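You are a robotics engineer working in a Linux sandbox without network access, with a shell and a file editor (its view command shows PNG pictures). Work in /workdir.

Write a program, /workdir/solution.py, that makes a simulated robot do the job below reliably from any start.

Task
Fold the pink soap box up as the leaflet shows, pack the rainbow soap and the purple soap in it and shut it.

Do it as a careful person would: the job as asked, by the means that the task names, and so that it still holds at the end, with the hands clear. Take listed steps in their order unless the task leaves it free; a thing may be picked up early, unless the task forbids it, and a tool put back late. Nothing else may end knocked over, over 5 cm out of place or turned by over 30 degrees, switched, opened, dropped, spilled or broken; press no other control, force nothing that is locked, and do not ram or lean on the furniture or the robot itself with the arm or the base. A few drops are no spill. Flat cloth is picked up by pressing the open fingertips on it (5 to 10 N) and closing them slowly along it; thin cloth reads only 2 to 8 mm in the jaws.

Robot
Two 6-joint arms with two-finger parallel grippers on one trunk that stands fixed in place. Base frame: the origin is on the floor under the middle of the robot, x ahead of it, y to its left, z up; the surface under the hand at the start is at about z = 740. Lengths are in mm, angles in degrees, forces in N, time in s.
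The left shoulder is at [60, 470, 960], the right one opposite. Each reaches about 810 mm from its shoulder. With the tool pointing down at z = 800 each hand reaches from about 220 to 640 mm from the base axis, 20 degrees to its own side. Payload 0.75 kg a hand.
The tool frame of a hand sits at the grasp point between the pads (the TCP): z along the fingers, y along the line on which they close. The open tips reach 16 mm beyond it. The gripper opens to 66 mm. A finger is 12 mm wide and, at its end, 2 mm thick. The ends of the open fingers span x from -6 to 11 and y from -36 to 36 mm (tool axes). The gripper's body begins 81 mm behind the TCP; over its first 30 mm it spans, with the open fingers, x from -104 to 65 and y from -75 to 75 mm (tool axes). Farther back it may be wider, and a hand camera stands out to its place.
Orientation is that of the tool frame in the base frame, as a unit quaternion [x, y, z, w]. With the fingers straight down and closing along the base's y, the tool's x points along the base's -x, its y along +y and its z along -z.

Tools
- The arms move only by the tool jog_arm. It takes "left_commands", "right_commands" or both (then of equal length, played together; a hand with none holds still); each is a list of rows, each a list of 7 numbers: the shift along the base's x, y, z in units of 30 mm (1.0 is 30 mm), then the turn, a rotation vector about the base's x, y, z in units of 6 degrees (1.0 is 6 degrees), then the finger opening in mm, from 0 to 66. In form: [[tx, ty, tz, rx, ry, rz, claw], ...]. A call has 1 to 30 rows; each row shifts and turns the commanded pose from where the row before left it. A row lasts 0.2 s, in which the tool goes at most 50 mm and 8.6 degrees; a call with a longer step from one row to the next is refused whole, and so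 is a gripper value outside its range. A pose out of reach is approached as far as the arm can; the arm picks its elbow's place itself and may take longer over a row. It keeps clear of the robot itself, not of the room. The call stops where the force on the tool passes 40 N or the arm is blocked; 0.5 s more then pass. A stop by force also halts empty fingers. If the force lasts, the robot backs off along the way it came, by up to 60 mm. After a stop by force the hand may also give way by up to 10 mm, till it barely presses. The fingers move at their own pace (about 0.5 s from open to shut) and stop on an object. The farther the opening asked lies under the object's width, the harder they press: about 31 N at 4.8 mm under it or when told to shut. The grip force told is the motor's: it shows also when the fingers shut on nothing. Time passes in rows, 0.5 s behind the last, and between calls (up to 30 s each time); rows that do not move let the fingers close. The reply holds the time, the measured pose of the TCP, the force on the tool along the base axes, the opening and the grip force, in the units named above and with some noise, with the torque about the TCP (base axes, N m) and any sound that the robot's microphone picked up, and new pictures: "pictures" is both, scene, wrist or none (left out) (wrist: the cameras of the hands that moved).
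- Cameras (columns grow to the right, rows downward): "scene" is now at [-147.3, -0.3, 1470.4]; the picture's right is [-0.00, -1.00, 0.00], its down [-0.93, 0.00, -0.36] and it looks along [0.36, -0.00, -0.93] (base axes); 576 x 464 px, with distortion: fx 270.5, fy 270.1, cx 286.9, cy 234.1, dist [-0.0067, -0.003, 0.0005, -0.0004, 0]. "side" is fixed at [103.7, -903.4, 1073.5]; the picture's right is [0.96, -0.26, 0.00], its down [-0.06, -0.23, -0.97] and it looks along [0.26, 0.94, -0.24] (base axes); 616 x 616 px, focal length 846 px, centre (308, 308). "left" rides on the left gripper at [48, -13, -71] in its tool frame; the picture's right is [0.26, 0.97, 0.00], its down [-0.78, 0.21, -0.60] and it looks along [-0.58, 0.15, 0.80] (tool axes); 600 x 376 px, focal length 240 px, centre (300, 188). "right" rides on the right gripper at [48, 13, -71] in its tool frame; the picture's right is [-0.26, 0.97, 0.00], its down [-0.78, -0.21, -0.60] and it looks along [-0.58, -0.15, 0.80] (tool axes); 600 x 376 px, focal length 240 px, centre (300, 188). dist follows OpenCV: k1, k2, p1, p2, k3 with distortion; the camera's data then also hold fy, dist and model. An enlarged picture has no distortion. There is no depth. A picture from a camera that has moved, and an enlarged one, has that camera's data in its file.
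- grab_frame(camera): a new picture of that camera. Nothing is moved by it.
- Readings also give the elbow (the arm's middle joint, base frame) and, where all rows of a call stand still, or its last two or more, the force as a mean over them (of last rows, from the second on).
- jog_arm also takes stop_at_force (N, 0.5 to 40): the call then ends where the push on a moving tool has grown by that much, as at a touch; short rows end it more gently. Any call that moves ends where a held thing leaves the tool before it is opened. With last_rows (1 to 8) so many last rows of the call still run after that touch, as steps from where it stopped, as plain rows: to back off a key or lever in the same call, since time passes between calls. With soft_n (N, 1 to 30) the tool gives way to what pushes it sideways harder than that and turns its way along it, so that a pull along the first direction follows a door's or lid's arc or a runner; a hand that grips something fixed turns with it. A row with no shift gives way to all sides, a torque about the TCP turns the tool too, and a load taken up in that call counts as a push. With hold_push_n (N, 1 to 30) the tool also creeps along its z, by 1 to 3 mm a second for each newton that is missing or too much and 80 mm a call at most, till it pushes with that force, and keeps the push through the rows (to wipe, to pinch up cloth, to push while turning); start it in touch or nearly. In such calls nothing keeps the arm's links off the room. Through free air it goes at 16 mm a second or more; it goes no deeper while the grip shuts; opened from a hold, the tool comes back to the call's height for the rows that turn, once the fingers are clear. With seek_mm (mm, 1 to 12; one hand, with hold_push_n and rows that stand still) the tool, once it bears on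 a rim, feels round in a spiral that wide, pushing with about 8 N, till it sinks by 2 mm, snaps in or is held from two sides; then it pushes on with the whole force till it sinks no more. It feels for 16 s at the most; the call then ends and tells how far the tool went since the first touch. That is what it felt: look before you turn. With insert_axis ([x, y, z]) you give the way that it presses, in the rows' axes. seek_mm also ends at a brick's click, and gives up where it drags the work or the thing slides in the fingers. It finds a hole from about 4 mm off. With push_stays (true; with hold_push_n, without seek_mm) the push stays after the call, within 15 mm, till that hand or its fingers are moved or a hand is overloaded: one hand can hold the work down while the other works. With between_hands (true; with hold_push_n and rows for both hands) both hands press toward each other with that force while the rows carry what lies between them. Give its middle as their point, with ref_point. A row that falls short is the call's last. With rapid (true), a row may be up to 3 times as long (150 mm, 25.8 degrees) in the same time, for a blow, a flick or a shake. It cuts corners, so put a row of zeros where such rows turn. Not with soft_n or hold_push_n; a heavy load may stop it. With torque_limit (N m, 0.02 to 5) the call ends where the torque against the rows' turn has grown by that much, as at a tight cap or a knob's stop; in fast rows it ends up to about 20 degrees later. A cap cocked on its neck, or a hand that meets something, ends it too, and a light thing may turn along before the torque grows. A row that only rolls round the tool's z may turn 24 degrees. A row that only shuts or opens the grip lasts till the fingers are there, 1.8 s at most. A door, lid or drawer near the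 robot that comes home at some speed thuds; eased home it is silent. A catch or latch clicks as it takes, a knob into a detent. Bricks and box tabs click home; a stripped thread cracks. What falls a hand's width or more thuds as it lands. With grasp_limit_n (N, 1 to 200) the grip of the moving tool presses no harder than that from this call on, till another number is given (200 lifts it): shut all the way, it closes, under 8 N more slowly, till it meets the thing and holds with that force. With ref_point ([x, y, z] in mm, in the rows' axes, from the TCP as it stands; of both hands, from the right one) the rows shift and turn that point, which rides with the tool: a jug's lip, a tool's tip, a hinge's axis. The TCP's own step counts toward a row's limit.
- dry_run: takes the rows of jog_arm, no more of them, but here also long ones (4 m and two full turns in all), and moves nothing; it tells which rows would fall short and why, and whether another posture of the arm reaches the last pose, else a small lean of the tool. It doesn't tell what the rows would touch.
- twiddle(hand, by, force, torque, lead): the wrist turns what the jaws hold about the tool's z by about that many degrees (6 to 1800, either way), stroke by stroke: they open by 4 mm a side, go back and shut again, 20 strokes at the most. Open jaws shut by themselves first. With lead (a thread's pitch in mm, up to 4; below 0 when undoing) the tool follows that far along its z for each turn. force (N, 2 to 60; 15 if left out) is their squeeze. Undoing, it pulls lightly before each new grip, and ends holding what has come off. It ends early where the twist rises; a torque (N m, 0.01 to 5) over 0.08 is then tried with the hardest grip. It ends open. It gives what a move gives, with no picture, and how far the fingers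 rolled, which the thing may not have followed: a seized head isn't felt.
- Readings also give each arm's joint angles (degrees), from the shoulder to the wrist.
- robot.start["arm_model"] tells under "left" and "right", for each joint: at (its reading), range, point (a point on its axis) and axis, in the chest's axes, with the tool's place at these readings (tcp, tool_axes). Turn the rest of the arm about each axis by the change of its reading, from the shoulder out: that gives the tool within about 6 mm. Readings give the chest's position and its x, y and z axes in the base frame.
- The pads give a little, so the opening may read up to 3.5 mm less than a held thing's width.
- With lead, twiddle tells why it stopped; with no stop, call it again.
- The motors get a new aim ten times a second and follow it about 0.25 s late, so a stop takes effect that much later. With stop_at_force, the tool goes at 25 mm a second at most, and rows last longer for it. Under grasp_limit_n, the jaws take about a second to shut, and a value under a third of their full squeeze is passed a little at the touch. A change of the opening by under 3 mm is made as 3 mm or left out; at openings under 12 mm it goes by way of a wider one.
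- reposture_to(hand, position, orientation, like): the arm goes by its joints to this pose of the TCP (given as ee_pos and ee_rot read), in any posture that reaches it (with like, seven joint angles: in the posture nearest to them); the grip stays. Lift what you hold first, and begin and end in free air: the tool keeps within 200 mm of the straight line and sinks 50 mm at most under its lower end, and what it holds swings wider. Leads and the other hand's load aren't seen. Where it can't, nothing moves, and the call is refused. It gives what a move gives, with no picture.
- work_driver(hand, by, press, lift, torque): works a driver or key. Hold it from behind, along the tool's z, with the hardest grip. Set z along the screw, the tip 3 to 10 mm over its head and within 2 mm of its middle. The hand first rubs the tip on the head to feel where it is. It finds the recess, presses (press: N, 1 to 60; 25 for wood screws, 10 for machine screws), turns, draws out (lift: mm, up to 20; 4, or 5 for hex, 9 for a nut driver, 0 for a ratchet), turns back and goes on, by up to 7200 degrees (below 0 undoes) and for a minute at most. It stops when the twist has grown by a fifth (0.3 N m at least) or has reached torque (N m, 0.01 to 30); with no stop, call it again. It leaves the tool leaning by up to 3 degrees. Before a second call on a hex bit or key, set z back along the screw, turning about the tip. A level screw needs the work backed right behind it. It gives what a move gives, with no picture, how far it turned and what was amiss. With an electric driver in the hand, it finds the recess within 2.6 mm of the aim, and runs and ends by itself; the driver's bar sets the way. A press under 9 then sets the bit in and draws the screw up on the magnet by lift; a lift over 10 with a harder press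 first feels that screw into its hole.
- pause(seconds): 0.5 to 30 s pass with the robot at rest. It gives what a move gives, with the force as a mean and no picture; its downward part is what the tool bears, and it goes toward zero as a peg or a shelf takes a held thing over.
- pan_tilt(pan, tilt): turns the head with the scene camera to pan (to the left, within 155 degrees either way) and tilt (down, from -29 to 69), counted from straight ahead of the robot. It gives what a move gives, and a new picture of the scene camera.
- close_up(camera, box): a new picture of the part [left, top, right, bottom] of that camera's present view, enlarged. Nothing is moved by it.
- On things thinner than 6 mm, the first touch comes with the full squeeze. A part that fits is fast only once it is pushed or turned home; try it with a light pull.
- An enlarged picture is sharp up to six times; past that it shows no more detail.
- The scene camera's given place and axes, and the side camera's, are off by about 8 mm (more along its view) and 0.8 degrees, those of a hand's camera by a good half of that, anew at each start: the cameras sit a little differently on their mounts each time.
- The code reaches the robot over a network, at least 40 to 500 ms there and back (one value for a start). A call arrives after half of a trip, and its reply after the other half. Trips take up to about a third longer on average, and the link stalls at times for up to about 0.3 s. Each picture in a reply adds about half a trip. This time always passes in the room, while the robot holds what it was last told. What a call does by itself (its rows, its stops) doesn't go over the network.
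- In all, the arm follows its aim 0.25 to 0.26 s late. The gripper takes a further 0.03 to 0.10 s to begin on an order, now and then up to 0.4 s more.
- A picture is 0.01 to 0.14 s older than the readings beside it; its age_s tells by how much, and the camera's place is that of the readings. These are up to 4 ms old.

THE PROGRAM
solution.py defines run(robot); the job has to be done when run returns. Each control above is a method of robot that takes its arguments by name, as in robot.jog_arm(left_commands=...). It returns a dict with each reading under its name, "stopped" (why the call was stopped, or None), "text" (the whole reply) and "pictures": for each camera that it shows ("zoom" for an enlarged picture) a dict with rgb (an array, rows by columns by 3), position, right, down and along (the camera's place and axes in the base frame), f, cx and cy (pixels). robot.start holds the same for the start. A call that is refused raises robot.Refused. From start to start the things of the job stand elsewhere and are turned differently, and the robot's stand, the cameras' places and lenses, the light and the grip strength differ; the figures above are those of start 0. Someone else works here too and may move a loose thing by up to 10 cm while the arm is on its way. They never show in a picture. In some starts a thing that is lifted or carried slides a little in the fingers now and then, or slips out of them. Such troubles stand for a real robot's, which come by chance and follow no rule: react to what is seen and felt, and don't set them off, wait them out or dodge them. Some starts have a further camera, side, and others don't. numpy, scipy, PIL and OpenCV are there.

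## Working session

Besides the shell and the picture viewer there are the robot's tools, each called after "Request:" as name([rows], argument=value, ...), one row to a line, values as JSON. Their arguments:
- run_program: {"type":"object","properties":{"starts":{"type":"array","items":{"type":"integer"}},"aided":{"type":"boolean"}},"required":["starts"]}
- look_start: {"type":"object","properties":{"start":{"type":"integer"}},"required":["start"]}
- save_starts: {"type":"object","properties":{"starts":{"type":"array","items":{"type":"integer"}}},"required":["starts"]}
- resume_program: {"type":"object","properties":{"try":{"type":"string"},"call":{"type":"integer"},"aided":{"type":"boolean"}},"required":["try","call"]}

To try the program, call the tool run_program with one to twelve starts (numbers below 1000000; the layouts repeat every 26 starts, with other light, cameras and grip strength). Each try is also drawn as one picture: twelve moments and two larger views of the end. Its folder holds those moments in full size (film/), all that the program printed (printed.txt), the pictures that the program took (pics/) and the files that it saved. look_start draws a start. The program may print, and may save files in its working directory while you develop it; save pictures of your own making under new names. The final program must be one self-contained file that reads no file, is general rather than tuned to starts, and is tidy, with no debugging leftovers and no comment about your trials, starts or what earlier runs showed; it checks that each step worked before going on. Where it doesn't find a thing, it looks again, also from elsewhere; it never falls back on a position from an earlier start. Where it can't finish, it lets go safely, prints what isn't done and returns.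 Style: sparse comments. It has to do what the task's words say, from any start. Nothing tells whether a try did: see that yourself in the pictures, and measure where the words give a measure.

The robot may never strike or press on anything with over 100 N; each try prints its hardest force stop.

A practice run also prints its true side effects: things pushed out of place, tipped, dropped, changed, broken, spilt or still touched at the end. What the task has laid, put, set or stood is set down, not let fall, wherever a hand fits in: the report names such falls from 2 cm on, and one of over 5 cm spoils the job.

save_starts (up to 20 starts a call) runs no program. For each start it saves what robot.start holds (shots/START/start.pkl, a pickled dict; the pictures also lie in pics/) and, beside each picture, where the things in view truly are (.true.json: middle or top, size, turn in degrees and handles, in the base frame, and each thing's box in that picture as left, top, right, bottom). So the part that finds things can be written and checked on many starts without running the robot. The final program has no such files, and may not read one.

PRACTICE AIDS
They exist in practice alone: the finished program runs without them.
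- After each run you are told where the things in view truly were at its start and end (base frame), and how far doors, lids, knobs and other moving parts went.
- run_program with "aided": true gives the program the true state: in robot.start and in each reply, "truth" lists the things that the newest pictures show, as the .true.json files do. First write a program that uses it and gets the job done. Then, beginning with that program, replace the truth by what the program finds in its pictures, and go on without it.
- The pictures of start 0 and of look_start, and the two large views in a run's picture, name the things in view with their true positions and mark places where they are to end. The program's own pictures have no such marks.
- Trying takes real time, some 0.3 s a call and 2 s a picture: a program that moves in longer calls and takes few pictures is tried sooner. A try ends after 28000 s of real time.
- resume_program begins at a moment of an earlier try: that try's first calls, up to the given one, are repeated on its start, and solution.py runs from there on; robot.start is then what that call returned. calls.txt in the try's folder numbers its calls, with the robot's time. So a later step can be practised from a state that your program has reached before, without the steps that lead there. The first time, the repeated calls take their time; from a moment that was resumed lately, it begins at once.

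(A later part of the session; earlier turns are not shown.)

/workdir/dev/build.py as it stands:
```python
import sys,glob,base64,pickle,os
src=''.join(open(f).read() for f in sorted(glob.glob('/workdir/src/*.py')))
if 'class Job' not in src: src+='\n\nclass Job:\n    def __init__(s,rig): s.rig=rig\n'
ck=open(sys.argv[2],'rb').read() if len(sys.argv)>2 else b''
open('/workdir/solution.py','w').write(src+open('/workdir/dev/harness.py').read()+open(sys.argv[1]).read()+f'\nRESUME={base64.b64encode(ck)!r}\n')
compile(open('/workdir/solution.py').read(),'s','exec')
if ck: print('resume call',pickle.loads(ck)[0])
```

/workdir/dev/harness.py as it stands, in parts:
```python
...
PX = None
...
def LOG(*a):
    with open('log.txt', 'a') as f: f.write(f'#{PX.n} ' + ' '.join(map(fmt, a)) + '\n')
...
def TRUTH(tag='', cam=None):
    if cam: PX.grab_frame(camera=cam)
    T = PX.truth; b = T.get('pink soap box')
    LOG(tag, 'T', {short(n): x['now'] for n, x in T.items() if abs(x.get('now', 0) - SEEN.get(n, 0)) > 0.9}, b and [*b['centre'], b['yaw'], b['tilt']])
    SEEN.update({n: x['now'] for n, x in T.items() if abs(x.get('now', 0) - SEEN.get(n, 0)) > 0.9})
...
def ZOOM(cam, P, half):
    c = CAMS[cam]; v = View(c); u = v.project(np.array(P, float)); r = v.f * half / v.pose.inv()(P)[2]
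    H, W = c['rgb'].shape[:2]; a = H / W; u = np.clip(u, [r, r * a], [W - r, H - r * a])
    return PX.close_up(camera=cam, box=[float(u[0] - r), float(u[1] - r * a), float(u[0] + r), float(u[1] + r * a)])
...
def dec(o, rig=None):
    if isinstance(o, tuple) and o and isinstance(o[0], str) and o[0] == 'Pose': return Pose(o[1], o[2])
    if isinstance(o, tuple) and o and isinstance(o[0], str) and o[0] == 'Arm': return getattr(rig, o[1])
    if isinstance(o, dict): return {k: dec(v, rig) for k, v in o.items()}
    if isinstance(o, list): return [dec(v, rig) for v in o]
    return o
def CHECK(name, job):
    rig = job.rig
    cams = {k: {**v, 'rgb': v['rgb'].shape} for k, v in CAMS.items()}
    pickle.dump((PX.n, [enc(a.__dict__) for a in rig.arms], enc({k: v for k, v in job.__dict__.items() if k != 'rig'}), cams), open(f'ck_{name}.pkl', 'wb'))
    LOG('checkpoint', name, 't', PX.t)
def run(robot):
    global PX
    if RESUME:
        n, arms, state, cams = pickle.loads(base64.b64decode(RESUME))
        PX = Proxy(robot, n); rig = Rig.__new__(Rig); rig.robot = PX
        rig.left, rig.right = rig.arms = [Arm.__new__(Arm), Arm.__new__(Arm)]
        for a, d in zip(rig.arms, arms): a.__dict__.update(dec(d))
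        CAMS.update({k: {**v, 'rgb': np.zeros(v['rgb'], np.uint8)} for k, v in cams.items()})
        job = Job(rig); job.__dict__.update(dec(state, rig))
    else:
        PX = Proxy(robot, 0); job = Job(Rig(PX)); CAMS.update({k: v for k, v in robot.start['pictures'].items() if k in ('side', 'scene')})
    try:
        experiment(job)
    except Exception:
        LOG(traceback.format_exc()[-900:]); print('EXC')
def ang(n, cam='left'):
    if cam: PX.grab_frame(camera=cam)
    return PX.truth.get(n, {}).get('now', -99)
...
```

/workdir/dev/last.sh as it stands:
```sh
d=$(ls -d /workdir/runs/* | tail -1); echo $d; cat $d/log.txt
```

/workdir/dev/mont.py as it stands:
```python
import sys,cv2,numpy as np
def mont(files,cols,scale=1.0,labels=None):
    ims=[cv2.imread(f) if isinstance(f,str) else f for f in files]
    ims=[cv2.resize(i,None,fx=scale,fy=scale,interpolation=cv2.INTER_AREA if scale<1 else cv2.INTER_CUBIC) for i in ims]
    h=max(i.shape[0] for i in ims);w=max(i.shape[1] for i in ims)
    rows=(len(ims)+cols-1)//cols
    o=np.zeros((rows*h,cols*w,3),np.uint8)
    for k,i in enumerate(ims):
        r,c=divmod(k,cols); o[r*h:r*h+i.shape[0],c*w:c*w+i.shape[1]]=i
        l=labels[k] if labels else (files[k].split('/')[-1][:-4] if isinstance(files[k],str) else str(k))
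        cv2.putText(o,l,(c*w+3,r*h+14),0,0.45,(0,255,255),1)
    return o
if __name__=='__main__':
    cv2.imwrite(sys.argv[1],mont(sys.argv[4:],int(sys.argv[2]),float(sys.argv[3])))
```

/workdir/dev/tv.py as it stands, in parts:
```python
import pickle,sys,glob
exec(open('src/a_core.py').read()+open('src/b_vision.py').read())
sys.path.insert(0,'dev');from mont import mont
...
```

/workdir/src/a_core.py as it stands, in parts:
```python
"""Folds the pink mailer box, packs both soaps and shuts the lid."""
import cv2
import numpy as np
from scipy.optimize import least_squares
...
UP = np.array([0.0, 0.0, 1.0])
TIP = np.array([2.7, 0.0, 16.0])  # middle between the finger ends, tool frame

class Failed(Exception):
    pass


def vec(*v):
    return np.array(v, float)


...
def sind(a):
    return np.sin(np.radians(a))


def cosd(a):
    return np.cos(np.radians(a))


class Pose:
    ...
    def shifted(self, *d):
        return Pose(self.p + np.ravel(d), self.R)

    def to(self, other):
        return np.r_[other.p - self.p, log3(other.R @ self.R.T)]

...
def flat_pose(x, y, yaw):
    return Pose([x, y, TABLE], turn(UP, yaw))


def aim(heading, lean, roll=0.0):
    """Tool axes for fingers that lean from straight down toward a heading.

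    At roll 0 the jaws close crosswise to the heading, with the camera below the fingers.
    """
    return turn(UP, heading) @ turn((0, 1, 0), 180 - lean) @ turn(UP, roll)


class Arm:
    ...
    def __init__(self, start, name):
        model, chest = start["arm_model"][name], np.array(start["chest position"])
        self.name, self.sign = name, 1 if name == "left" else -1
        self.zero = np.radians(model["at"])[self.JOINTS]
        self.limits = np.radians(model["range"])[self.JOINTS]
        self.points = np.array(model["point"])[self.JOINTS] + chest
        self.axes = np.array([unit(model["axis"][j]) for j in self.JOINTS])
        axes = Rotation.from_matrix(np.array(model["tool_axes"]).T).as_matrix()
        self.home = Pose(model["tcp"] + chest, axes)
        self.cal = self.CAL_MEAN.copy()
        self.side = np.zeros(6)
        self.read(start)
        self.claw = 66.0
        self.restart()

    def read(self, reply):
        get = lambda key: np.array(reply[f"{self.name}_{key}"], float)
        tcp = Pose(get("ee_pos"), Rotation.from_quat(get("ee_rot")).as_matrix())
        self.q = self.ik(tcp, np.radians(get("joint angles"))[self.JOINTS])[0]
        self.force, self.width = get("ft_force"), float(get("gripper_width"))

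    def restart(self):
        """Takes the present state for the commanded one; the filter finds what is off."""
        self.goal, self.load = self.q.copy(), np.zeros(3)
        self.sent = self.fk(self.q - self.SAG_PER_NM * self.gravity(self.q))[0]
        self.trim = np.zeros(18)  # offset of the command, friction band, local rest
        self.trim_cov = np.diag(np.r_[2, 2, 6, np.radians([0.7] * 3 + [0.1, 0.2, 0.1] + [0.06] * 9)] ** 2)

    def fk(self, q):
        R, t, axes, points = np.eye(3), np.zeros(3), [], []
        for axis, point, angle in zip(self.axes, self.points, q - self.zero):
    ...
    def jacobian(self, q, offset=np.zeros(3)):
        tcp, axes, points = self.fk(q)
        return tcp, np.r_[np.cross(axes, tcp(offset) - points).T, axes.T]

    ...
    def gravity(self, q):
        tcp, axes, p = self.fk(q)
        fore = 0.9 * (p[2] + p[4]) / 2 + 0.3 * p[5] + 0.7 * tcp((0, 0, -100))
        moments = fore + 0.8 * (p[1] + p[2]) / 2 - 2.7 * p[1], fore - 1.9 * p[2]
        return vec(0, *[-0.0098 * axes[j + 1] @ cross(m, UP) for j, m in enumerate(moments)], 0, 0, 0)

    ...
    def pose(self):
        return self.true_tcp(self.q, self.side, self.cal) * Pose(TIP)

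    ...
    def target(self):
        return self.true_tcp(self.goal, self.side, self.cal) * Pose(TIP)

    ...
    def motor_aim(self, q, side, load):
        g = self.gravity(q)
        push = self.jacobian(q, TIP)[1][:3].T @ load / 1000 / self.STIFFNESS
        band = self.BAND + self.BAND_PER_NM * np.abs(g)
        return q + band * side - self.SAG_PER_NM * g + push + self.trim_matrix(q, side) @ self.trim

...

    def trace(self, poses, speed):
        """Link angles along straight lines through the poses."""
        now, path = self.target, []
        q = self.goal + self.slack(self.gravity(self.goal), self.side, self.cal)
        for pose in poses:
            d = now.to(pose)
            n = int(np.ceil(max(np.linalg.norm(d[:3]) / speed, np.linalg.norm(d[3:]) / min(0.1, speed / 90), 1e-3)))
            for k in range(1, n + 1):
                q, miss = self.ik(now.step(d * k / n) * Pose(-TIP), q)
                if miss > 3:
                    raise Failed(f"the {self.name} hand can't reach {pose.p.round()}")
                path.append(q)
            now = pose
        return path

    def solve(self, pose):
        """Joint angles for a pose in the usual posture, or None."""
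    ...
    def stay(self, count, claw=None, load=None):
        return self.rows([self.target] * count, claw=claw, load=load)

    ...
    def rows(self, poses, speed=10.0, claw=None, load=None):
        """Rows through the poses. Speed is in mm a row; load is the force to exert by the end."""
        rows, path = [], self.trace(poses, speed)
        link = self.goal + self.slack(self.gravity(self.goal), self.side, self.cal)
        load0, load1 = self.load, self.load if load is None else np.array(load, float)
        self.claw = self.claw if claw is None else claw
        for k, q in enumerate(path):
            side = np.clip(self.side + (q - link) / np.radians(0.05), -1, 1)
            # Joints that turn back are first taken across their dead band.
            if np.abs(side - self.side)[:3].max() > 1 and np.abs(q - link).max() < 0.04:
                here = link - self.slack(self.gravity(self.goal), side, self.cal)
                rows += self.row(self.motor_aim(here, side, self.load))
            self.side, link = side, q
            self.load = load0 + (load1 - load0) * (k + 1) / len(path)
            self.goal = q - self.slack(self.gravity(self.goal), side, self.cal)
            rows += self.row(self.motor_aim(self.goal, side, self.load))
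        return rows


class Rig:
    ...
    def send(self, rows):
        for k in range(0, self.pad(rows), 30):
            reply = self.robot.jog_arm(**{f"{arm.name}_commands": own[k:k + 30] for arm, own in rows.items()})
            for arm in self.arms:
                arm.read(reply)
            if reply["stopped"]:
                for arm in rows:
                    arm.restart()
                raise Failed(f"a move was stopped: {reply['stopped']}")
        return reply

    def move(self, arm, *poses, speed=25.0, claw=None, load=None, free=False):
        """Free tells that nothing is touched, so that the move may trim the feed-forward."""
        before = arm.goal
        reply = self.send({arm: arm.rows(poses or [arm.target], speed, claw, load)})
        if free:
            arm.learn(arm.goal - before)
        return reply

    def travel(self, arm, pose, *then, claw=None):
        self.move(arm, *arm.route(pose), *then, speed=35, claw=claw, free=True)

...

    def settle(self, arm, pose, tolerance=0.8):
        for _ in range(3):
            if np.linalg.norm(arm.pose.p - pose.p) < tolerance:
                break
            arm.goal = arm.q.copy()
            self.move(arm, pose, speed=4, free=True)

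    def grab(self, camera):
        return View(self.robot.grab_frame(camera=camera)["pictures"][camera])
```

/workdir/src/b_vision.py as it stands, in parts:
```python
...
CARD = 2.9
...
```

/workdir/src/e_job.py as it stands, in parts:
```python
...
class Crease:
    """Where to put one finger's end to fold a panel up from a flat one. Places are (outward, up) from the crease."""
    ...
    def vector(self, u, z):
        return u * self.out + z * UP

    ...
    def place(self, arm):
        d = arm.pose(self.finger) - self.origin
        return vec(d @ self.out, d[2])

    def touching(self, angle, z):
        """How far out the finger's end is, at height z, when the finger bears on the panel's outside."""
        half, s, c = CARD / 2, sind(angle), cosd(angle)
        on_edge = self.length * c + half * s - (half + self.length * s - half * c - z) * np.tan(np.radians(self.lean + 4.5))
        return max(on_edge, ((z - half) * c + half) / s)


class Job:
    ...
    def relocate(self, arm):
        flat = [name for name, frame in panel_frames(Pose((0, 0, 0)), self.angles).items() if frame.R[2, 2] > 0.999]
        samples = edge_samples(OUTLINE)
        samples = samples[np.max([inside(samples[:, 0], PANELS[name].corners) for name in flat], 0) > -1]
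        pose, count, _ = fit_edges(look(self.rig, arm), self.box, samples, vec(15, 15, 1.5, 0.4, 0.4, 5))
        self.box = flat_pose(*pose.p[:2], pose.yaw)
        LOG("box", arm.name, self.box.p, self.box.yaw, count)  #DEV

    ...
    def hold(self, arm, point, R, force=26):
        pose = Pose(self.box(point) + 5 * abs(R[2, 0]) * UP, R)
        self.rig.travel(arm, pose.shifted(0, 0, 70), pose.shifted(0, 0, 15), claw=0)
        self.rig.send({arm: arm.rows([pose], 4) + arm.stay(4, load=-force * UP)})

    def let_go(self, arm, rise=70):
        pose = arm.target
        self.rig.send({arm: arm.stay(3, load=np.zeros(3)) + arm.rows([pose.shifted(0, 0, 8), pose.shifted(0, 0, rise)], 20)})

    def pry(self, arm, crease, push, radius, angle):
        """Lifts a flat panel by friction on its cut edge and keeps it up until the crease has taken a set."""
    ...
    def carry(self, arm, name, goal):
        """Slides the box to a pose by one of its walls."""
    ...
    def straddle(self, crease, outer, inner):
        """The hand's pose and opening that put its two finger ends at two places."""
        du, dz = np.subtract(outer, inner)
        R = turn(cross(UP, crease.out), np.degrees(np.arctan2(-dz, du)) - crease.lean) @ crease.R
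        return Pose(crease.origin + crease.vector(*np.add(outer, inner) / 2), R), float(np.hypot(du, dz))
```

Request:
resume_program(try="030_start9", call=193, aided=true)

```text
start 9: the program ran to its end; ended at 400 s after 15 calls; force stops 0; side effects: soap box roll is still touched; soap box inner is still touched; soap box back is still touched; picture: runs/031_start9/film.png
truly, at the start (base frame, mm): pink soap box middle [322.0, 53.0, 741.0], turned -87.0 degrees; rainbow soap middle [406.0, -261.0, 758.0], turned -165.0 degrees; pink soap box inside top [323.0, 53.0, 743.0], turned -87.0 degrees; purple soap middle [424.0, -355.0, 758.0], turned -172.0 degrees; soap board middle [415.0, -308.0, 743.0], turned -169.0 degrees; pink soap box right front ear middle [256.0, -54.0, 741.0], turned to 0.0 degrees (shut 90.0, open 0.0); pink soap box front wall middle [252.0, 50.0, 741.0], turned to -0.0 degrees (shut 90.0, open 0.0); pink soap box right side middle [326.0, -52.0, 741.0], turned to 0.0 degrees (shut 90.0, open 0.0); pink soap box wall top middle [231.0, 49.0, 741.0], turned to -0.0 degrees (shut 90.0, open 0.0); pink soap box inner wall middle [210.0, 48.0, 741.0], turned to -0.0 degrees (shut 90.0, open 0.0); pink soap box right back ear middle [395.0, -48.0, 741.0], turned to 0.0 degrees (shut 90.0, open 0.0); pink soap box back wall middle [391.0, 56.0, 741.0], turned to -0.0 degrees (shut 90.0, open 0.0); pink soap box left front ear middle [247.0, 154.0, 741.0], turned to 0.0 degrees (shut 90.0, open 0.0); pink soap box left side middle [317.0, 158.0, 741.0], turned to 0.0 degrees (shut 90.0, open 0.0); pink soap box right lid wing middle [462.0, -36.0, 741.0], turned to 0.0 degrees (shut 90.0, open 0.0); pink soap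 box lid middle [456.0, 59.0, 741.0], turned to -0.0 degrees (shut 90.0, open 0.0)
truly, at the end (base frame, mm): pink soap box middle [340.0, 124.0, 741.0], turned -41.0 degrees; rainbow soap middle [406.0, -261.0, 758.0], turned -165.0 degrees; pink soap box inside top [341.0, 125.0, 743.0], turned -41.0 degrees; purple soap middle [424.0, -355.0, 758.0], turned -172.0 degrees; pink soap box back wall middle [386.0, 176.0, 741.0], turned to 0.0 degrees (shut 90.0, open 0.0); pink soap box wall top middle [313.0, 93.0, 779.0], turned to 42.5 degrees (shut 90.0, open 0.0); pink soap box inner wall middle [327.0, 108.0, 781.0], turned to 32.8 degrees (shut 90.0, open 0.0); pink soap box front wall middle [309.0, 88.0, 759.0], turned to 102.3 degrees (shut 90.0, open 0.0); pink soap box lid middle [428.0, 225.0, 742.0], turned to 0.4 degrees (shut 90.0, open 0.0); pink soap box right back ear middle [428.0, 113.0, 765.0], turned to 85.8 degrees (shut 90.0, open 0.0); pink soap box left back ear middle [318.0, 209.0, 765.0], turned to 85.9 degrees (shut 90.0, open 0.0); pink soap box left front ear middle [260.0, 153.0, 763.0], turned to 140.3 degrees (shut 90.0, open 0.0); pink soap box right front ear middle [379.0, 48.0, 763.0], turned to 140.6 degrees (shut 90.0, open 0.0); pink soap box left side middle [270.0, 185.0, 759.0], turned to 70.1 degrees (shut 90.0, open 0.0); pink soap box right side middle [410.0, 63.0, 759.0], turned to 69.9 degrees (shut 90.0, open 0.0); pink soap box right lid wing middle [501.0, 164.0, 742.0], turned to 0.1 degrees (shut 90.0, open 0.0)
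truly, parts that move: pink soap box right front ear turns from 90 (shut) to 0 (open) degrees: 0 at the start, 0 to 143.6 on the way, 140.6 at the end; pink soap box front wall turns from 90 (shut) to 0 (open) degrees: -0 at the start, -0.2 to 102.4 on the way, 102.3 at the end; pink soap box right side turns from 90 (shut) to 0 (open) degrees: 0 at the start, 0 to 80.5 on the way, 69.9 at the end; pink soap box wall top turns from 90 (shut) to 0 (open) degrees: -0 at the start, -0 to 66.3 on the way, 42.5 at the end; pink soap box inner wall turns from 90 (shut) to 0 (open) degrees: -0 at the start, -1.8 to 47.9 on the way, 32.8 at the end; pink soap box right back ear turns from 90 (shut) to 0 (open) degrees: 0 at the start, 0 to 85.9 on the way, 85.8 at the end; pink soap box back wall turns from 90 (shut) to 0 (open) degrees: -0 at the start, -0 to 0.4 on the way, 0 at the end; pink soap box left front ear turns from 90 (shut) to 0 (open) degrees: 0 at the start, 0 to 140.3 on the way, 140.3 at the end
EXC
```

```bash
cd /workdir && sh dev/last.sh; python3 dev/mont.py dev/m.png 3 0.6 runs/031_start9/pics/*zoom.png
```

```text
/workdir/runs/031_start9
#194  T {IW:23.9 RBE:85.8 LBE:85.9 WT:34.8 FW:43.6 LFE:85.5 RFE:85.1} [340.0 124.0 741.0 -41.0 0]
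#196 [[26 40] [-2 56]] O [22.  42.4] I [-4.5 57.9] 30.7 [8.9 2.8]
#197  T {IW:26.1 WT:41.8 FW:66.3} [340.0 124.0 741.0 -41.0 0]
#198 [[1 29] [-25 47]] O [-4.8 37.8] I [-30.  56.] 31.0 [14.5  8.4]
#199  T {IW:24.1 WT:35.4 FW:93.4 RFE:107.4 LFE:111.4 LS:79.7 RS:78.2} [340.0 124.0 741.0 -41.0 0]
#200 [[0 25] [-26 40]] O [-7.1 37.5] I [-32.9  53.6] 30.4 [13.  12.8]
#201  T {FW:96.1 LFE:122.9 RFE:128.7 RS:77.3 LS:75.5} [340.0 124.0 741.0 -41.0 0]
#202 [[0 21] [-25 31]] O [-9.5 37.3] I [-34.3  48.4] 27.2 [12.2 14.9]
#203  T {WT:39.5 FW:100.0 LFE:129.8 RFE:143.6 RS:74.3 LS:69.4} [340.0 124.0 741.0 -41.0 0]
#204 [[0 18] [-22 23]] O [-10.5  37.3] I [-32.1  43.3] 22.4 [ 9.1 14.6]
#205  T {WT:44.3 IW:28.2 FW:102.1 LFE:138.0 RFE:142.0 RS:70.2} [340.0 124.0 741.0 -41.0 0]
#207 [[0 15] [-17 17]] O [-12.4  39.1] I [-30.7  42.4] 18.6 [ 7.5 14.8]
#208  T {WT:42.5 IW:32.8 LFE:140.3 RFE:140.6} [340.0 124.0 741.0 -41.0 0]
#208 Traceback (most recent call last):
  File "solution.py", line 818, in run
    experiment(job)
    ~~~~~~~~~~^^^^^
  File "solution.py", line 846, in experiment
    go([((1,13),(-11,13))],(0,-1))
    ~~^^^^^^^^^^^^^^^^^^^^^^^^^^^^
  File "solution.py", line 834, in go
    p,w=job.straddle(c,o,i);rows+=R.rows([p],4,claw=w,load=c.vector(*load))
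                                  ~~~~~~^^^^^^^^^^^^^^^^^^^^^^^^^^^^^^^^^^^
  File "solution.py", line 255, in rows
    rows, path = [], self.trace(poses, speed)
                     ~~~~~~~~~~^^^^^^^^^^^^^^
  File "solution.py", line 222, in trace
    raise Failed(f"the {self.name} hand can't reach {pose.p.round()}")
<run_path>.Failed: the right hand can't reach [310.  84. 753.]
```

```bash
cd /workdir && python3 - <<'E'
s=open('src/a_core.py').read()
s=s.replace("self.goal, self.load = self.q.copy(), np.zeros(3)","self.goal, self.load, self.strain = self.q.copy(), np.zeros(3), np.zeros(6)")
s=s.replace("return q + band * side - self.SAG_PER_NM * g + push + self.trim_matrix","return q + band * side - self.SAG_PER_NM * g + push + self.strain + self.trim_matrix")
s=s.replace('''    def trace(self''','''    def absorb(self, limit):
        """What the joints lag behind under a load is kept as a lead of the command, up to a force."""
        strain = self.strain + self.goal - self.q
        J = self.jacobian(self.q, TIP)[1][:3]
        force = np.linalg.solve(J @ (J / self.STIFFNESS).T / 1000, J @ strain)
        self.strain, self.goal = strain * min(1, limit / (np.linalg.norm(force) + 1e-6)), self.q.copy()
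        return np.linalg.norm(force)

    def trace(self''')
s=s.replace('''        self.claw = self.claw if claw is None else claw
        for k, q''','''        self.claw = self.claw if claw is None else claw
        relax = 0 if load is None else self.strain / len(path)
        for k, q''')
s=s.replace('''            self.load = load0 + (load1 - load0) * (k + 1) / len(path)
''','''            self.load, self.strain = load0 + (load1 - load0) * (k + 1) / len(path), self.strain - relax
''')
a=s.index("    def settle(");b=s.index("    def grab(")
s=s[:a]+'''    def servo(self, arm, pose, limit=10, claw=None, tolerance=1.5, tries=3):
        """Goes to a pose against a load that isn't known. Gives the distance that is left."""
        for _ in range(tries):
            force = arm.absorb(limit)  #DEV
            self.move(arm, pose, speed=5, claw=claw)
            miss = np.linalg.norm(arm.pose.p - pose.p)
            self.servoed = force, _  #DEV
            if miss < tolerance:
                break
        return miss

'''+s[b:]
open('src/a_core.py','w').write(s)
s=open('dev/harness.py').read()
s=s.replace("for a, d in zip(rig.arms, arms): a.__dict__.update(dec(d))","for a, d in zip(rig.arms, arms): a.strain = np.zeros(6); a.__dict__.update(dec(d))")
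open('dev/harness.py','w').write(s)
E
cat > dev/x10.py <<'E'
def experiment(job):
    rig=job.rig;L,R=rig.arms;TRUTH('','left')
    job.carry(L,'left side',flat_pose(345,55,-25));job.relocate(L)
    job.hold(L,(0,40,CARD),aim(job.box.yaw-90,35,180))
    C=lambda w:Crease(job.box,'front wall',0,12,90,w,76.3)
    rig.travel(R,C(40).pose(60,90),claw=66);job.relocate(R);TRUTH('held')
    c=C(30)
    job.pry(R,c,10,48,42);TRUTH('rest','right')
    assert ang('wall top',None)>3
    CHECK('pried',job)
    rig.move(R, c.pose(82, 6), c.pose(79, 0), speed=6, load=-2 * UP)
    rows=[]
    for a in (4,8,12,18,24,30):
        z=np.clip(76*sind(a)-5-0.2*a,0,56);rows+=R.rows([c.pose(c.touching(a,z)-1.5-a/30,z)],5,load=c.vector(-3,1))
    rig.send({R:rows});LOG(z,c.place(R),R.force);TRUTH('raise','right')
    assert ang('front wall',None)>2
    for u,z,l in ((46,35,12),(34,42,14),(20,48,17),(6,53,20),(-7,55,20),(-17,52,18),(-22,47,15),(-22,42,12)):
        m=rig.servo(R,c.pose(u,z,l),tolerance=3,tries=2);LOG(u,z,c.place(R),rig.servoed);TRUTH('','right')
    PX.pause(seconds=3)
    rig.move(R,c.pose(-20,52,20),c.pose(-5,75,20),c.pose(40,85,20),speed=10,load=np.zeros(3));TRUTH('rest','right')
    job.let_go(L,25);job.hold(L,(0,68,CARD),aim(job.box.yaw-90,35,180))
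    CHECK('curled',job)
    def go(o,i):
        p,w=job.straddle(c,o,i);rig.servo(R,p,12,w,2,3)
        h=vec(0,R.width/2,0)*np.sign(c.finger[1])
        f=lambda p:vec((p-c.origin)@c.out,p[2]-740)
        LOG(o,i,'O',f(R.pose(h)),'I',f(R.pose(-h)),R.width,rig.servoed);TRUTH('','right')
        assert ang('front wall',None)<97
    p,w=job.straddle(c,(60,62),(32,80));rig.move(R,p,claw=w)
    for o,i in(((57,36),(29,56)),((42,36),(14,56)),((28,33),(0,55)),((16,29),(-12,51)),((7,24),(-21,44)),((5,22),(-23,37)),((3,20),(-23,30)),((2,17),(-21,23)),((2,15),(-17,18)),((2,13),(-12,14))):
        go(o,i)
    ZOOM('side',c.origin,90)
    p,w=job.straddle(c,(1.5,13),(-8,13))
    r=rig.send({R:R.rows([p],claw=0,load=np.zeros(3))+R.stay(5)});LOG(R.width,[l for l in r['text'].split('\n') if 'sound' in l or 'click' in l],list(r));TRUTH('pinched','right')
    ZOOM('side',c.origin,90)
    rig.send({R:R.stay(3,claw=30)+R.rows([p.shifted(0,0,60)],15)});TRUTH('rest','right')
    ZOOM('side',c.origin,90)
    CHECK('rolled',job)
E
python3 dev/build.py dev/x10.py runs/024_start9/ck_ears.pkl
```

```text
resume call 141
```

Request:
resume_program(try="024_start9", call=141, aided=true)

```text
start 9: the program ran to its end; ended at 390 s after 78 calls; force stops 0; side effects: soap box front is still touched; soap box inner is still touched; soap box back is still touched; picture: runs/032_start9/film.png
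truly, at the start (base frame, mm): pink soap box middle [322.0, 53.0, 741.0], turned -87.0 degrees; rainbow soap middle [406.0, -261.0, 758.0], turned -165.0 degrees; pink soap box inside top [323.0, 53.0, 743.0], turned -87.0 degrees; purple soap middle [424.0, -355.0, 758.0], turned -172.0 degrees; soap board middle [415.0, -308.0, 743.0], turned -169.0 degrees; pink soap box right front ear middle [256.0, -54.0, 741.0], turned to 0.0 degrees (shut 90.0, open 0.0); pink soap box front wall middle [252.0, 50.0, 741.0], turned to -0.0 degrees (shut 90.0, open 0.0); pink soap box right side middle [326.0, -52.0, 741.0], turned to 0.0 degrees (shut 90.0, open 0.0); pink soap box wall top middle [231.0, 49.0, 741.0], turned to -0.0 degrees (shut 90.0, open 0.0); pink soap box inner wall middle [210.0, 48.0, 741.0], turned to -0.0 degrees (shut 90.0, open 0.0); pink soap box right back ear middle [395.0, -48.0, 741.0], turned to 0.0 degrees (shut 90.0, open 0.0); pink soap box back wall middle [391.0, 56.0, 741.0], turned to -0.0 degrees (shut 90.0, open 0.0); pink soap box left front ear middle [247.0, 154.0, 741.0], turned to 0.0 degrees (shut 90.0, open 0.0); pink soap box left side middle [317.0, 158.0, 741.0], turned to 0.0 degrees (shut 90.0, open 0.0); pink soap box right lid wing middle [462.0, -36.0, 741.0], turned to 0.0 degrees (shut 90.0, open 0.0); pink soap box lid middle [456.0, 59.0, 741.0], turned to -0.0 degrees (shut 90.0, open 0.0)
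truly, at the end (base frame, mm): pink soap box middle [344.0, 56.0, 741.0], turned -25.0 degrees; rainbow soap middle [406.0, -261.0, 758.0], turned -165.0 degrees; pink soap box inside top [345.0, 57.0, 743.0], turned -25.0 degrees; purple soap middle [424.0, -355.0, 758.0], turned -172.0 degrees; pink soap box wall top middle [324.0, 11.0, 777.0], turned to 98.1 degrees (shut 90.0, open 0.0); pink soap box front wall middle [322.0, 9.0, 760.0], turned to 88.0 degrees (shut 90.0, open 0.0); pink soap box inner wall middle [329.0, 22.0, 761.0], turned to 54.2 degrees (shut 90.0, open 0.0); pink soap box back wall middle [374.0, 119.0, 741.0], turned to 0.0 degrees (shut 90.0, open 0.0); pink soap box lid middle [401.0, 178.0, 742.0], turned to 0.4 degrees (shut 90.0, open 0.0); pink soap box right front ear middle [382.0, -15.0, 759.0], turned to 89.4 degrees (shut 90.0, open 0.0); pink soap box left front ear middle [266.0, 39.0, 759.0], turned to 89.4 degrees (shut 90.0, open 0.0); pink soap box right back ear middle [425.0, 73.0, 759.0], turned to 85.8 degrees (shut 90.0, open 0.0); pink soap box left back ear middle [306.0, 129.0, 759.0], turned to 85.9 degrees (shut 90.0, open 0.0); pink soap box right side middle [423.0, 19.0, 760.0], turned to 90.2 degrees (shut 90.0, open 0.0); pink soap box left side middle [266.0, 93.0, 760.0], turned to 90.2 degrees (shut 90.0, open 0.0); pink soap box right lid wing middle [488.0, 140.0, 742.0], turned to 0.1 degrees (shut 90.0, open 0.0)
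truly, parts that move: pink soap box right front ear turns from 90 (shut) to 0 (open) degrees: 0 at the start, -0.3 to 147.3 on the way, 89.4 at the end; pink soap box front wall turns from 90 (shut) to 0 (open) degrees: -0 at the start, -0.2 to 91.4 on the way, 88 at the end; pink soap box right side turns from 90 (shut) to 0 (open) degrees: 0 at the start, 0 to 134.2 on the way, 90.2 at the end; pink soap box wall top turns from 90 (shut) to 0 (open) degrees: -0 at the start, -0 to 98.5 on the way, 98.1 at the end; pink soap box inner wall turns from 90 (shut) to 0 (open) degrees: -0 at the start, -1.1 to 54.3 on the way, 54.2 at the end; pink soap box right back ear turns from 90 (shut) to 0 (open) degrees: 0 at the start, -0.3 to 145.8 on the way, 85.8 at the end; pink soap box back wall turns from 90 (shut) to 0 (open) degrees: -0 at the start, -0 to 0.6 on the way, 0 at the end; pink soap box left front ear turns from 90 (shut) to 0 (open) degrees: 0 at the start, 0 to 102.4 on the way, 89.4 at the end
EXC
```

```bash
cd /workdir && sh dev/last.sh | sed 's/ 741.0 / /'; python3 dev/mont.py dev/m.png 3 0.6 runs/032_start9/pics/*zoom.png
```

```text
/workdir/runs/032_start9
#142  T {LBE:85.9 LS:77.3 LFE:85.4 RBE:85.9 RS:78.9 RFE:86.6} [355.0 70.0 -91.0 0]
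#147 box left [345.2  53.7 740. ] -25.3 60
#151 box right [345.7  50.1 740. ] -25.1 57
#151 held T {} [343.0 56.0 -25.0 0]
#154 in [74.4 -0.6] [ -7.6 -18.1   4.4]
#155   up 8.0 [74.4  4.9] [ -8.4 -17.2  -4. ]
#156   up 12.8 [72.4 12.4] [ -8.2 -17.9  -2.2]
#157   up 17.7 [70.6 17.7] [ -7.5 -17.8  -1.2]
#158   up 22.5 [63.8 27.3] [ -5.2 -12.8   1.1]
#159   up 27.3 [56.8 34.7] [-3.  -9.  -0.9]
#160 pry T {IW:15.0 WT:41.5 FW:2.9} [344.0 56.0 -25.0 0]
#162 held T {IW:13.7 WT:44.1} [344.0 56.0 -25.0 0]
#164 rest T {IW:-1.1 WT:19.2 FW:0.7} [344.0 56.0 -25.0 0]
#164 checkpoint pried t 337.5
#166 27.0 [56.3 30.7] [-2.  -4.4 -4.3]
#167 raise T {IW:7.0 WT:36.8 FW:12.0} [344.0 56.0 -25.0 0]
#168 46 35 [47.2 34.1] [2.4 0]
#169  T {IW:10.0 WT:45.4 FW:13.3} [344.0 56.0 -25.0 0]
#170 34 42 [34.2 41.4] [1.8 0]
#171  T {WT:60.4 FW:20.0} [344.0 56.0 -25.0 0]
#172 20 48 [18.4 48.6] [1.7 0]
#173  T {WT:66.9 FW:36.9} [345.0 56.0 -25.0 0]
#174 6 53 [ 6.  53.8] [3.4 0]
#175  T {IW:8.2 WT:64.3 FW:51.9} [345.0 56.0 -25.0 0]
#176 -7 55 [-7.7 57. ] [2.7 0]
#177  T {IW:7.0 WT:58.8 FW:68.3} [345.0 56.0 -25.0 0]
#179 -17 52 [-18.9  54.1] [4.1 1]
#180  T {WT:60.0 FW:79.5 LFE:86.5} [345.0 56.0 -25.0 0]
#182 -22 47 [-23.8  49.7] [7.1 1]
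#183  T {IW:12.2 WT:63.8 FW:83.1 RFE:90.4 LFE:91.5} [345.0 56.0 -25.0 0]
#185 -22 42 [-25.2  47. ] [11.8 1]
#186  T {IW:18.3 WT:65.1 LS:79.2} [345.0 56.0 -25.0 0]
#189 rest T {IW:9.2 WT:37.2 FW:45.8 LS:80.6 RFE:86.5 LFE:85.5} [345.0 56.0 -25.0 0]
#192 checkpoint curled t 367.4
#196 [57 36] [29 56] O [56.5 34.1] I [29.1 53.5] 33.6 [3.2 2]
#197  T {} [344.0 56.0 -25.0 0]
#198 [42 36] [14 56] O [42.2 35.5] I [14.9 55.1] 33.6 [4.7 0]
#199  T {WT:38.2 FW:58.1} [344.0 56.0 -25.0 0]
#200 [28 33] [0 55] O [27.4 34.1] I [-1.4 56.4] 36.5 [3.6 0]
#201  T {WT:44.1 FW:71.0} [344.0 56.0 -25.0 0]
#202 [16 29] [-12 51] O [15.7 29.9] I [-12.8  52.8] 36.5 [4.9 0]
#203  T {WT:51.1 IW:11.5 FW:80.2 LFE:87.1} [344.0 56.0 -25.0 0]
#206 [7 24] [-21 44] O [ 7.2 24.1] I [-21.1  44.1] 34.6 [4.4 2]
#207  T {WT:65.0 IW:22.5 FW:84.0 RFE:92.0 LFE:91.1} [344.0 56.0 -25.0 0]
#210 [5 22] [-23 37] O [ 3.8 23.9] I [-25.1  39.7] 33.0 [8.5 2]
#211  T {WT:68.5 IW:25.8 FW:89.1 RFE:99.4 LFE:99.4 RS:82.7 LS:82.7} [344.0 56.0 -25.0 0]
#214 [3 20] [-23 30] O [ 6.  14.5] I [-21.   24.6] 28.8 [14.5 2]
#215  T {WT:96.8 IW:39.5 RFE:91.9 LFE:91.9 RS:90.1 LS:90.1} [344.0 56.0 -25.0 0]
#216 [2 17] [-21 23] O [ 1.9 16.2] I [-21.7  22.3] 24.3 [6.9 0]
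#217  T {WT:98.1 FW:87.8 IW:40.7 RFE:89.3 LFE:89.3} [344.0 56.0 -25.0 0]
#219 Traceback (most recent call last):
  File "solution.py", line 831, in run
    experiment(job)
    ~~~~~~~~~~^^^^^
  File "solution.py", line 871, in experiment
    go(o,i)
    ~~^^^^^
  File "solution.py", line 864, in go
    p,w=job.straddle(c,o,i);rig.servo(R,p,12,w,2,3)
                            ~~~~~~~~~^^^^^^^^^^^^^^
  File "solution.py", line 331, in servo
    self.move(arm, pose, speed=5, claw=claw)
    ~~~~~~~~~^^^^^^^^^^^^^^^^^^^^^^^^^^^^^^^
  File "solution.py", line 308, in move
    reply = self.send({arm: arm.rows(poses or [arm.target], speed, claw, load)})
  File "solution.py", line 302, in send
    raise Failed(f"a move was stopped: {reply['stopped']}")
<run_path>.Failed: a move was stopped: stopped in row 1 (right hand): the held thing left the tool; the commanded pose is now the measured one
[ WARN:0@0.014] global loadsave.cpp:275 findDecoder imread_('runs/032_start9/pics/*zoom.png'): can't open/read file: check file path/integrity
Traceback (most recent call last):
  File "/workdir/dev/mont.py", line 14, in <module>
    cv2.imwrite(sys.argv[1],mont(sys.argv[4:],int(sys.argv[2]),float(sys.argv[3])))
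                            ~~~~^^^^^^^^^^^^^^^^^^^^^^^^^^^^^^^^^^^^^^^^^^^^^^^^^^
  File "/workdir/dev/mont.py", line 4, in mont
    ims=[cv2.resize(i,None,fx=scale,fy=scale,interpolation=cv2.INTER_AREA if scale<1 else cv2.INTER_CUBIC) for i in ims]
         ~~~~~~~~~~^^^^^^^^^^^^^^^^^^^^^^^^^^^^^^^^^^^^^^^^^^^^^^^^^^^^^^^^^^^^^^^^^^^^^^^^^^^^^^^^^^^^^^^
cv2.error: OpenCV(4.12.0) /io/opencv/modules/imgproc/src/resize.cpp:4208: error: (-215:Assertion failed) !ssize.empty() in function 'resize'
```

```bash
cd /workdir && python3 - <<'E'
s=open('src/a_core.py').read()
s=s.replace('''class Failed(Exception):
    pass
''','''class Failed(Exception):
    pass


class Slipped(Failed):
    pass
''')
a=s.index("        self.restart()\n\n    def read");b=s.index("    def read(")
s=s[:a]+'''        self.trim = np.zeros(18)  # offset of the command, friction band, local rest
        self.trim_cov = np.diag(np.radians([0] * 6 + [0.1, 0.2, 0.1] + [0.06] * 9) ** 2)
        self.restart(self.q - self.SAG_PER_NM * self.gravity(self.q))

'''+s[b:]
a=s.index("    def restart(");b=s.index("    def fk(")
s=s[:a]+'''    def restart(self, commanded):
        """Begins anew from a guess at the commanded angles; the filter finds what is off."""
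        self.goal, self.load, self.strain = self.q.copy(), np.zeros(3), np.zeros(6)
        self.sent = self.fk(commanded)[0]
        self.trim[:6] = self.trim_cov[:6] = self.trim_cov[:, :6] = 0
        self.trim_cov[:6, :6] = np.diag(np.r_[2, 2, 6, np.radians([0.7] * 3)] ** 2)

'''+s[b:]
s=s.replace('''                    arm.restart()
                raise Failed(f"a move was stopped: {reply['stopped']}")''','''                    arm.restart(arm.q)
                LOG("STOP", reply["stopped"][:110])  #DEV
                raise (Slipped if "left the tool" in reply["stopped"] else Failed)(reply["stopped"])''')
s=s.replace('''            self.move(arm, pose, speed=5, claw=claw)
            miss''','''            with suppress(Slipped):
                self.move(arm, pose, speed=5, claw=claw)
            miss''')
s=s.replace("import cv2\n","from contextlib import suppress\n\nimport cv2\n",1)
open('src/a_core.py','w').write(s)
s=open('dev/x10.py').read()
a=s.index("    job.carry(");b=s.index("    def go(")
s=s[:a]+"    c=Crease(job.box,'front wall',0,12,90,30,76.3)\n"+s[b:]
s=s.replace("    CHECK('rolled',job)","""    for dz in (20,-20):
        LOG(R.target.to(R.pose)[:3],R.trim[:3]);rig.move(R,R.target.shifted(dz,dz,dz),free=True)
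    LOG(R.target.to(R.pose)[:3],R.trim[:3])
    CHECK('rolled',job)""")
open('dev/x10.py','w').write(s)
E
python3 dev/build.py dev/x10.py runs/032_start9/ck_curled.pkl
```

```text
resume call 192
```

Request:
resume_program(try="032_start9", call=192, aided=true)

```text
start 9: the program ran to its end; ended at 403 s after 45 calls; force stops 0; side effects: soap box back is still touched; picture: runs/033_start9/film.png
truly, at the start (base frame, mm): pink soap box middle [322.0, 53.0, 741.0], turned -87.0 degrees; rainbow soap middle [406.0, -261.0, 758.0], turned -165.0 degrees; pink soap box inside top [323.0, 53.0, 743.0], turned -87.0 degrees; purple soap middle [424.0, -355.0, 758.0], turned -172.0 degrees; soap board middle [415.0, -308.0, 743.0], turned -169.0 degrees; pink soap box right front ear middle [256.0, -54.0, 741.0], turned to 0.0 degrees (shut 90.0, open 0.0); pink soap box front wall middle [252.0, 50.0, 741.0], turned to -0.0 degrees (shut 90.0, open 0.0); pink soap box right side middle [326.0, -52.0, 741.0], turned to 0.0 degrees (shut 90.0, open 0.0); pink soap box wall top middle [231.0, 49.0, 741.0], turned to -0.0 degrees (shut 90.0, open 0.0); pink soap box inner wall middle [210.0, 48.0, 741.0], turned to -0.0 degrees (shut 90.0, open 0.0); pink soap box right back ear middle [395.0, -48.0, 741.0], turned to 0.0 degrees (shut 90.0, open 0.0); pink soap box back wall middle [391.0, 56.0, 741.0], turned to -0.0 degrees (shut 90.0, open 0.0); pink soap box left front ear middle [247.0, 154.0, 741.0], turned to 0.0 degrees (shut 90.0, open 0.0); pink soap box left side middle [317.0, 158.0, 741.0], turned to 0.0 degrees (shut 90.0, open 0.0); pink soap box right lid wing middle [462.0, -36.0, 741.0], turned to 0.0 degrees (shut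 90.0, open 0.0); pink soap box lid middle [456.0, 59.0, 741.0], turned to -0.0 degrees (shut 90.0, open 0.0)
truly, at the end (base frame, mm): pink soap box middle [343.0, 53.0, 741.0], turned -25.0 degrees; rainbow soap middle [406.0, -261.0, 758.0], turned -165.0 degrees; pink soap box inside top [344.0, 55.0, 743.0], turned -25.0 degrees; purple soap middle [424.0, -355.0, 758.0], turned -172.0 degrees; pink soap box back wall middle [373.0, 117.0, 741.0], turned to 0.0 degrees (shut 90.0, open 0.0); pink soap box inner wall middle [319.0, 1.0, 788.0], turned to 31.9 degrees (shut 90.0, open 0.0); pink soap box lid middle [400.0, 175.0, 742.0], turned to 0.4 degrees (shut 90.0, open 0.0); pink soap box wall top middle [312.0, -12.0, 774.0], turned to 56.6 degrees (shut 90.0, open 0.0); pink soap box right back ear middle [427.0, 69.0, 763.0], turned to 85.8 degrees (shut 90.0, open 0.0); pink soap box front wall middle [316.0, -3.0, 756.0], turned to 52.7 degrees (shut 90.0, open 0.0); pink soap box left back ear middle [302.0, 128.0, 762.0], turned to 85.8 degrees (shut 90.0, open 0.0); pink soap box right front ear middle [384.0, -20.0, 763.0], turned to 86.7 degrees (shut 90.0, open 0.0); pink soap box left front ear middle [260.0, 37.0, 763.0], turned to 85.5 degrees (shut 90.0, open 0.0); pink soap box right lid wing middle [487.0, 137.0, 742.0], turned to 0.1 degrees (shut 90.0, open 0.0); pink soap box left lid wing middle [315.0, 217.0, 742.0], turned to 0.0 degrees (shut 90.0, open 0.0); pink soap box right side middle [424.0, 15.0, 759.0], turned to 78.9 degrees (shut 90.0, open 0.0)
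truly, parts that move: pink soap box right front ear turns from 90 (shut) to 0 (open) degrees: 0 at the start, 0 to 103.9 on the way, 86.7 at the end; pink soap box front wall turns from 90 (shut) to 0 (open) degrees: -0 at the start, -0.2 to 92.2 on the way, 52.7 at the end; pink soap box right side turns from 90 (shut) to 0 (open) degrees: 0 at the start, 0 to 90 on the way, 78.9 at the end; pink soap box wall top turns from 90 (shut) to 0 (open) degrees: -0 at the start, -0 to 98.4 on the way, 56.6 at the end; pink soap box inner wall turns from 90 (shut) to 0 (open) degrees: -0 at the start, -1.1 to 58.8 on the way, 31.9 at the end; pink soap box right back ear turns from 90 (shut) to 0 (open) degrees: 0 at the start, 0 to 85.9 on the way, 85.8 at the end; pink soap box back wall turns from 90 (shut) to 0 (open) degrees: -0 at the start, -0 to 2.5 on the way, 0 at the end; pink soap box left front ear turns from 90 (shut) to 0 (open) degrees: 0 at the start, 0 to 103.8 on the way, 85.5 at the end
```

```bash
cd /workdir && sh dev/last.sh | sed 's/ 741.0 / /' | tail -n +11; python3 dev/mont.py dev/m.png 3 0.6 runs/033_start9/pics/*zoom.png
```

```text
#209 [7 24] [-21 44] O [ 6.4 24.3] I [-21.4  44.3] 34.2 [4.1 2]
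#210  T {WT:63.3 IW:18.5 FW:87.4 LFE:96.1 RFE:97.1 LS:80.6} [344.0 56.0 -25.0 0]
#213 [5 22] [-23 37] O [ 3.1 24.5] I [-25.   39.8] 32.0 [8.8 2]
#214  T {WT:64.9 IW:25.0 FW:92.0 RFE:103.7 LFE:103.5 RS:82.2 LS:82.2} [344.0 56.0 -25.0 0]
#217 [3 20] [-23 30] O [-1.6 25. ] I [-28.1  35.6] 28.5 [16.8 2]
#218  T {WT:63.7 IW:40.6 RFE:102.1 LFE:101.9 RS:83.9 LS:83.9} [344.0 56.0 -25.0 0]
#220 [2 17] [-21 23] O [ 3.4 15.7] I [-20.5  21.8] 24.6 [7.0 1]
#221  T {WT:96.8 FW:87.6 IW:45.8 RFE:89.3 LFE:89.3 RS:89.9 LS:89.9} [344.0 56.0 -25.0 0]
#223 [2 15] [-17 18] O [ 2.2 13.5] I [-18.1  16.7] 20.5 [8.8 1]
#224  T {WT:98.4 IW:57.2} [344.0 56.0 -25.0 0]
#227 [2 13] [-12 14] O [ 1.2 15.5] I [-16.3  17. ] 17.6 [10.4 2]
#228  T {} [343.0 54.0 -25.0 0]
#230 17.3 [] [stopped text t left_ee_pos left_ee_rot left_ft_force left_mean force left_wrist_torque left_gripper_width left_grip_force left_joint angles left_elbow right_ee_pos right_ee_rot right_ft_force right_mean force right_wrist_torque right_gripper_width right_grip_force right_joint angles right_elbow right joints allow a turn about the tool's z of chest position chest axes head pan, tilt truth pictures]
#231 pinched T {WT:97.3 IW:58.8 BW:2.5} [343.0 53.0 744.0 -25.0 2]
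#234 rest T {BW:0.0 IW:31.9 WT:56.6 FW:52.7 RFE:86.7 LFE:85.5 RS:78.9} [343.0 53.0 -25.0 0]
#235 [1.7 1.6 3.2] [-0.5 -0.   1.3]
#236 [ 2.2 -0.3  1. ] [-1.4 -0.5  1.2]
#237 [0.1 1.  2.2] [-1.4 -0.6  1.3]
#237 checkpoint rolled t 403.2
```

```bash
cd /workdir && python3 - <<'E'
s=open('dev/x10.py').read()
s=s.replace(",((2,15),(-17,18)),((2,13),(-12,14))):",",((2,12),(-20,16)),((2,9),(-19,11))):")
a=s.index("    ZOOM(")
s=s[:a]+'''    CHECK('wedged',job)
    for k,(mid,lam) in enumerate(((-7,0),(-6,7),(-5,14),(-4,7),(-3.5,0),(-3.5,10),(-3.5,0))):
        p,w=job.straddle(c,(mid+5*cosd(lam),9.5-5*sind(lam)),(mid-5*cosd(lam),9.5+5*sind(lam)))
        with suppress(Slipped):rig.send({R:R.rows([p],3,claw=0,load=np.zeros(3))+R.stay(2)})
        r=PX.last;LOG(lam,R.width,r['right_grip_force'],[l for l in r['text'].split('\\n') if 'sound' in l or 'click' in l],[k for k in r if 'sound' in k]);TRUTH('pinched','right')
    ZOOM('side',c.origin,90)
    rig.send({R:R.stay(3,claw=30)+R.rows([p.shifted(0,0,60)],15)});TRUTH('rest','right')
    ZOOM('side',c.origin,90)
    CHECK('rolled',job)
'''
open('dev/x10.py','w').write(s)
E
python3 dev/build.py dev/x10.py runs/032_start9/ck_curled.pkl
```

```text
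resume call 192
```

Request:
resume_program(try="032_start9", call=192, aided=true)

```text
start 9: the program ran to its end; ended at 409 s after 50 calls; force stops 0; side effects: soap box back is still touched; picture: runs/034_start9/film.png
truly, at the start (base frame, mm): pink soap box middle [322.0, 53.0, 741.0], turned -87.0 degrees; rainbow soap middle [406.0, -261.0, 758.0], turned -165.0 degrees; pink soap box inside top [323.0, 53.0, 743.0], turned -87.0 degrees; purple soap middle [424.0, -355.0, 758.0], turned -172.0 degrees; soap board middle [415.0, -308.0, 743.0], turned -169.0 degrees; pink soap box right front ear middle [256.0, -54.0, 741.0], turned to 0.0 degrees (shut 90.0, open 0.0); pink soap box front wall middle [252.0, 50.0, 741.0], turned to -0.0 degrees (shut 90.0, open 0.0); pink soap box right side middle [326.0, -52.0, 741.0], turned to 0.0 degrees (shut 90.0, open 0.0); pink soap box wall top middle [231.0, 49.0, 741.0], turned to -0.0 degrees (shut 90.0, open 0.0); pink soap box inner wall middle [210.0, 48.0, 741.0], turned to -0.0 degrees (shut 90.0, open 0.0); pink soap box right back ear middle [395.0, -48.0, 741.0], turned to 0.0 degrees (shut 90.0, open 0.0); pink soap box back wall middle [391.0, 56.0, 741.0], turned to -0.0 degrees (shut 90.0, open 0.0); pink soap box left front ear middle [247.0, 154.0, 741.0], turned to 0.0 degrees (shut 90.0, open 0.0); pink soap box left side middle [317.0, 158.0, 741.0], turned to 0.0 degrees (shut 90.0, open 0.0); pink soap box right lid wing middle [462.0, -36.0, 741.0], turned to 0.0 degrees (shut 90.0, open 0.0); pink soap box lid middle [456.0, 59.0, 741.0], turned to -0.0 degrees (shut 90.0, open 0.0)
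truly, at the end (base frame, mm): pink soap box middle [344.0, 55.0, 742.0], turned -25.0 degrees; rainbow soap middle [406.0, -261.0, 758.0], turned -165.0 degrees; pink soap box inside top [345.0, 57.0, 743.0], turned -25.0 degrees; purple soap middle [424.0, -355.0, 758.0], turned -172.0 degrees; pink soap box back wall middle [374.0, 118.0, 741.0], turned to 0.1 degrees (shut 90.0, open 0.0); pink soap box wall top middle [324.0, 11.0, 778.0], turned to 79.7 degrees (shut 90.0, open 0.0); pink soap box lid middle [401.0, 177.0, 742.0], turned to 0.5 degrees (shut 90.0, open 0.0); pink soap box right back ear middle [426.0, 72.0, 760.0], turned to 85.8 degrees (shut 90.0, open 0.0); pink soap box inner wall middle [326.0, 15.0, 761.0], turned to 99.0 degrees (shut 90.0, open 0.0); pink soap box front wall middle [323.0, 8.0, 760.0], turned to 89.2 degrees (shut 90.0, open 0.0); pink soap box left back ear middle [305.0, 128.0, 760.0], turned to 85.8 degrees (shut 90.0, open 0.0); pink soap box left front ear middle [265.0, 39.0, 760.0], turned to 89.4 degrees (shut 90.0, open 0.0); pink soap box right front ear middle [383.0, -16.0, 760.0], turned to 89.4 degrees (shut 90.0, open 0.0); pink soap box right lid wing middle [488.0, 139.0, 742.0], turned to 0.1 degrees (shut 90.0, open 0.0); pink soap box right side middle [423.0, 18.0, 760.0], turned to 88.0 degrees (shut 90.0, open 0.0); pink soap box left lid wing middle [316.0, 219.0, 742.0], turned to 0.0 degrees (shut 90.0, open 0.0)
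truly, parts that move: pink soap box right front ear turns from 90 (shut) to 0 (open) degrees: 0 at the start, 0 to 89.5 on the way, 89.4 at the end; pink soap box front wall turns from 90 (shut) to 0 (open) degrees: -0 at the start, -0 to 91.5 on the way, 89.2 at the end; pink soap box right side turns from 90 (shut) to 0 (open) degrees: 0 at the start, 0 to 90 on the way, 88 at the end; pink soap box wall top turns from 90 (shut) to 0 (open) degrees: -0 at the start, -0 to 98.4 on the way, 79.7 at the end; pink soap box inner wall turns from 90 (shut) to 0 (open) degrees: -0 at the start, -0 to 108.2 on the way, 99 at the end; pink soap box right back ear turns from 90 (shut) to 0 (open) degrees: 0 at the start, 0 to 85.9 on the way, 85.8 at the end; pink soap box back wall turns from 90 (shut) to 0 (open) degrees: -0 at the start, -0.1 to 2.6 on the way, 0.1 at the end; pink soap box left front ear turns from 90 (shut) to 0 (open) degrees: 0 at the start, 0 to 102.7 on the way, 89.4 at the end
```

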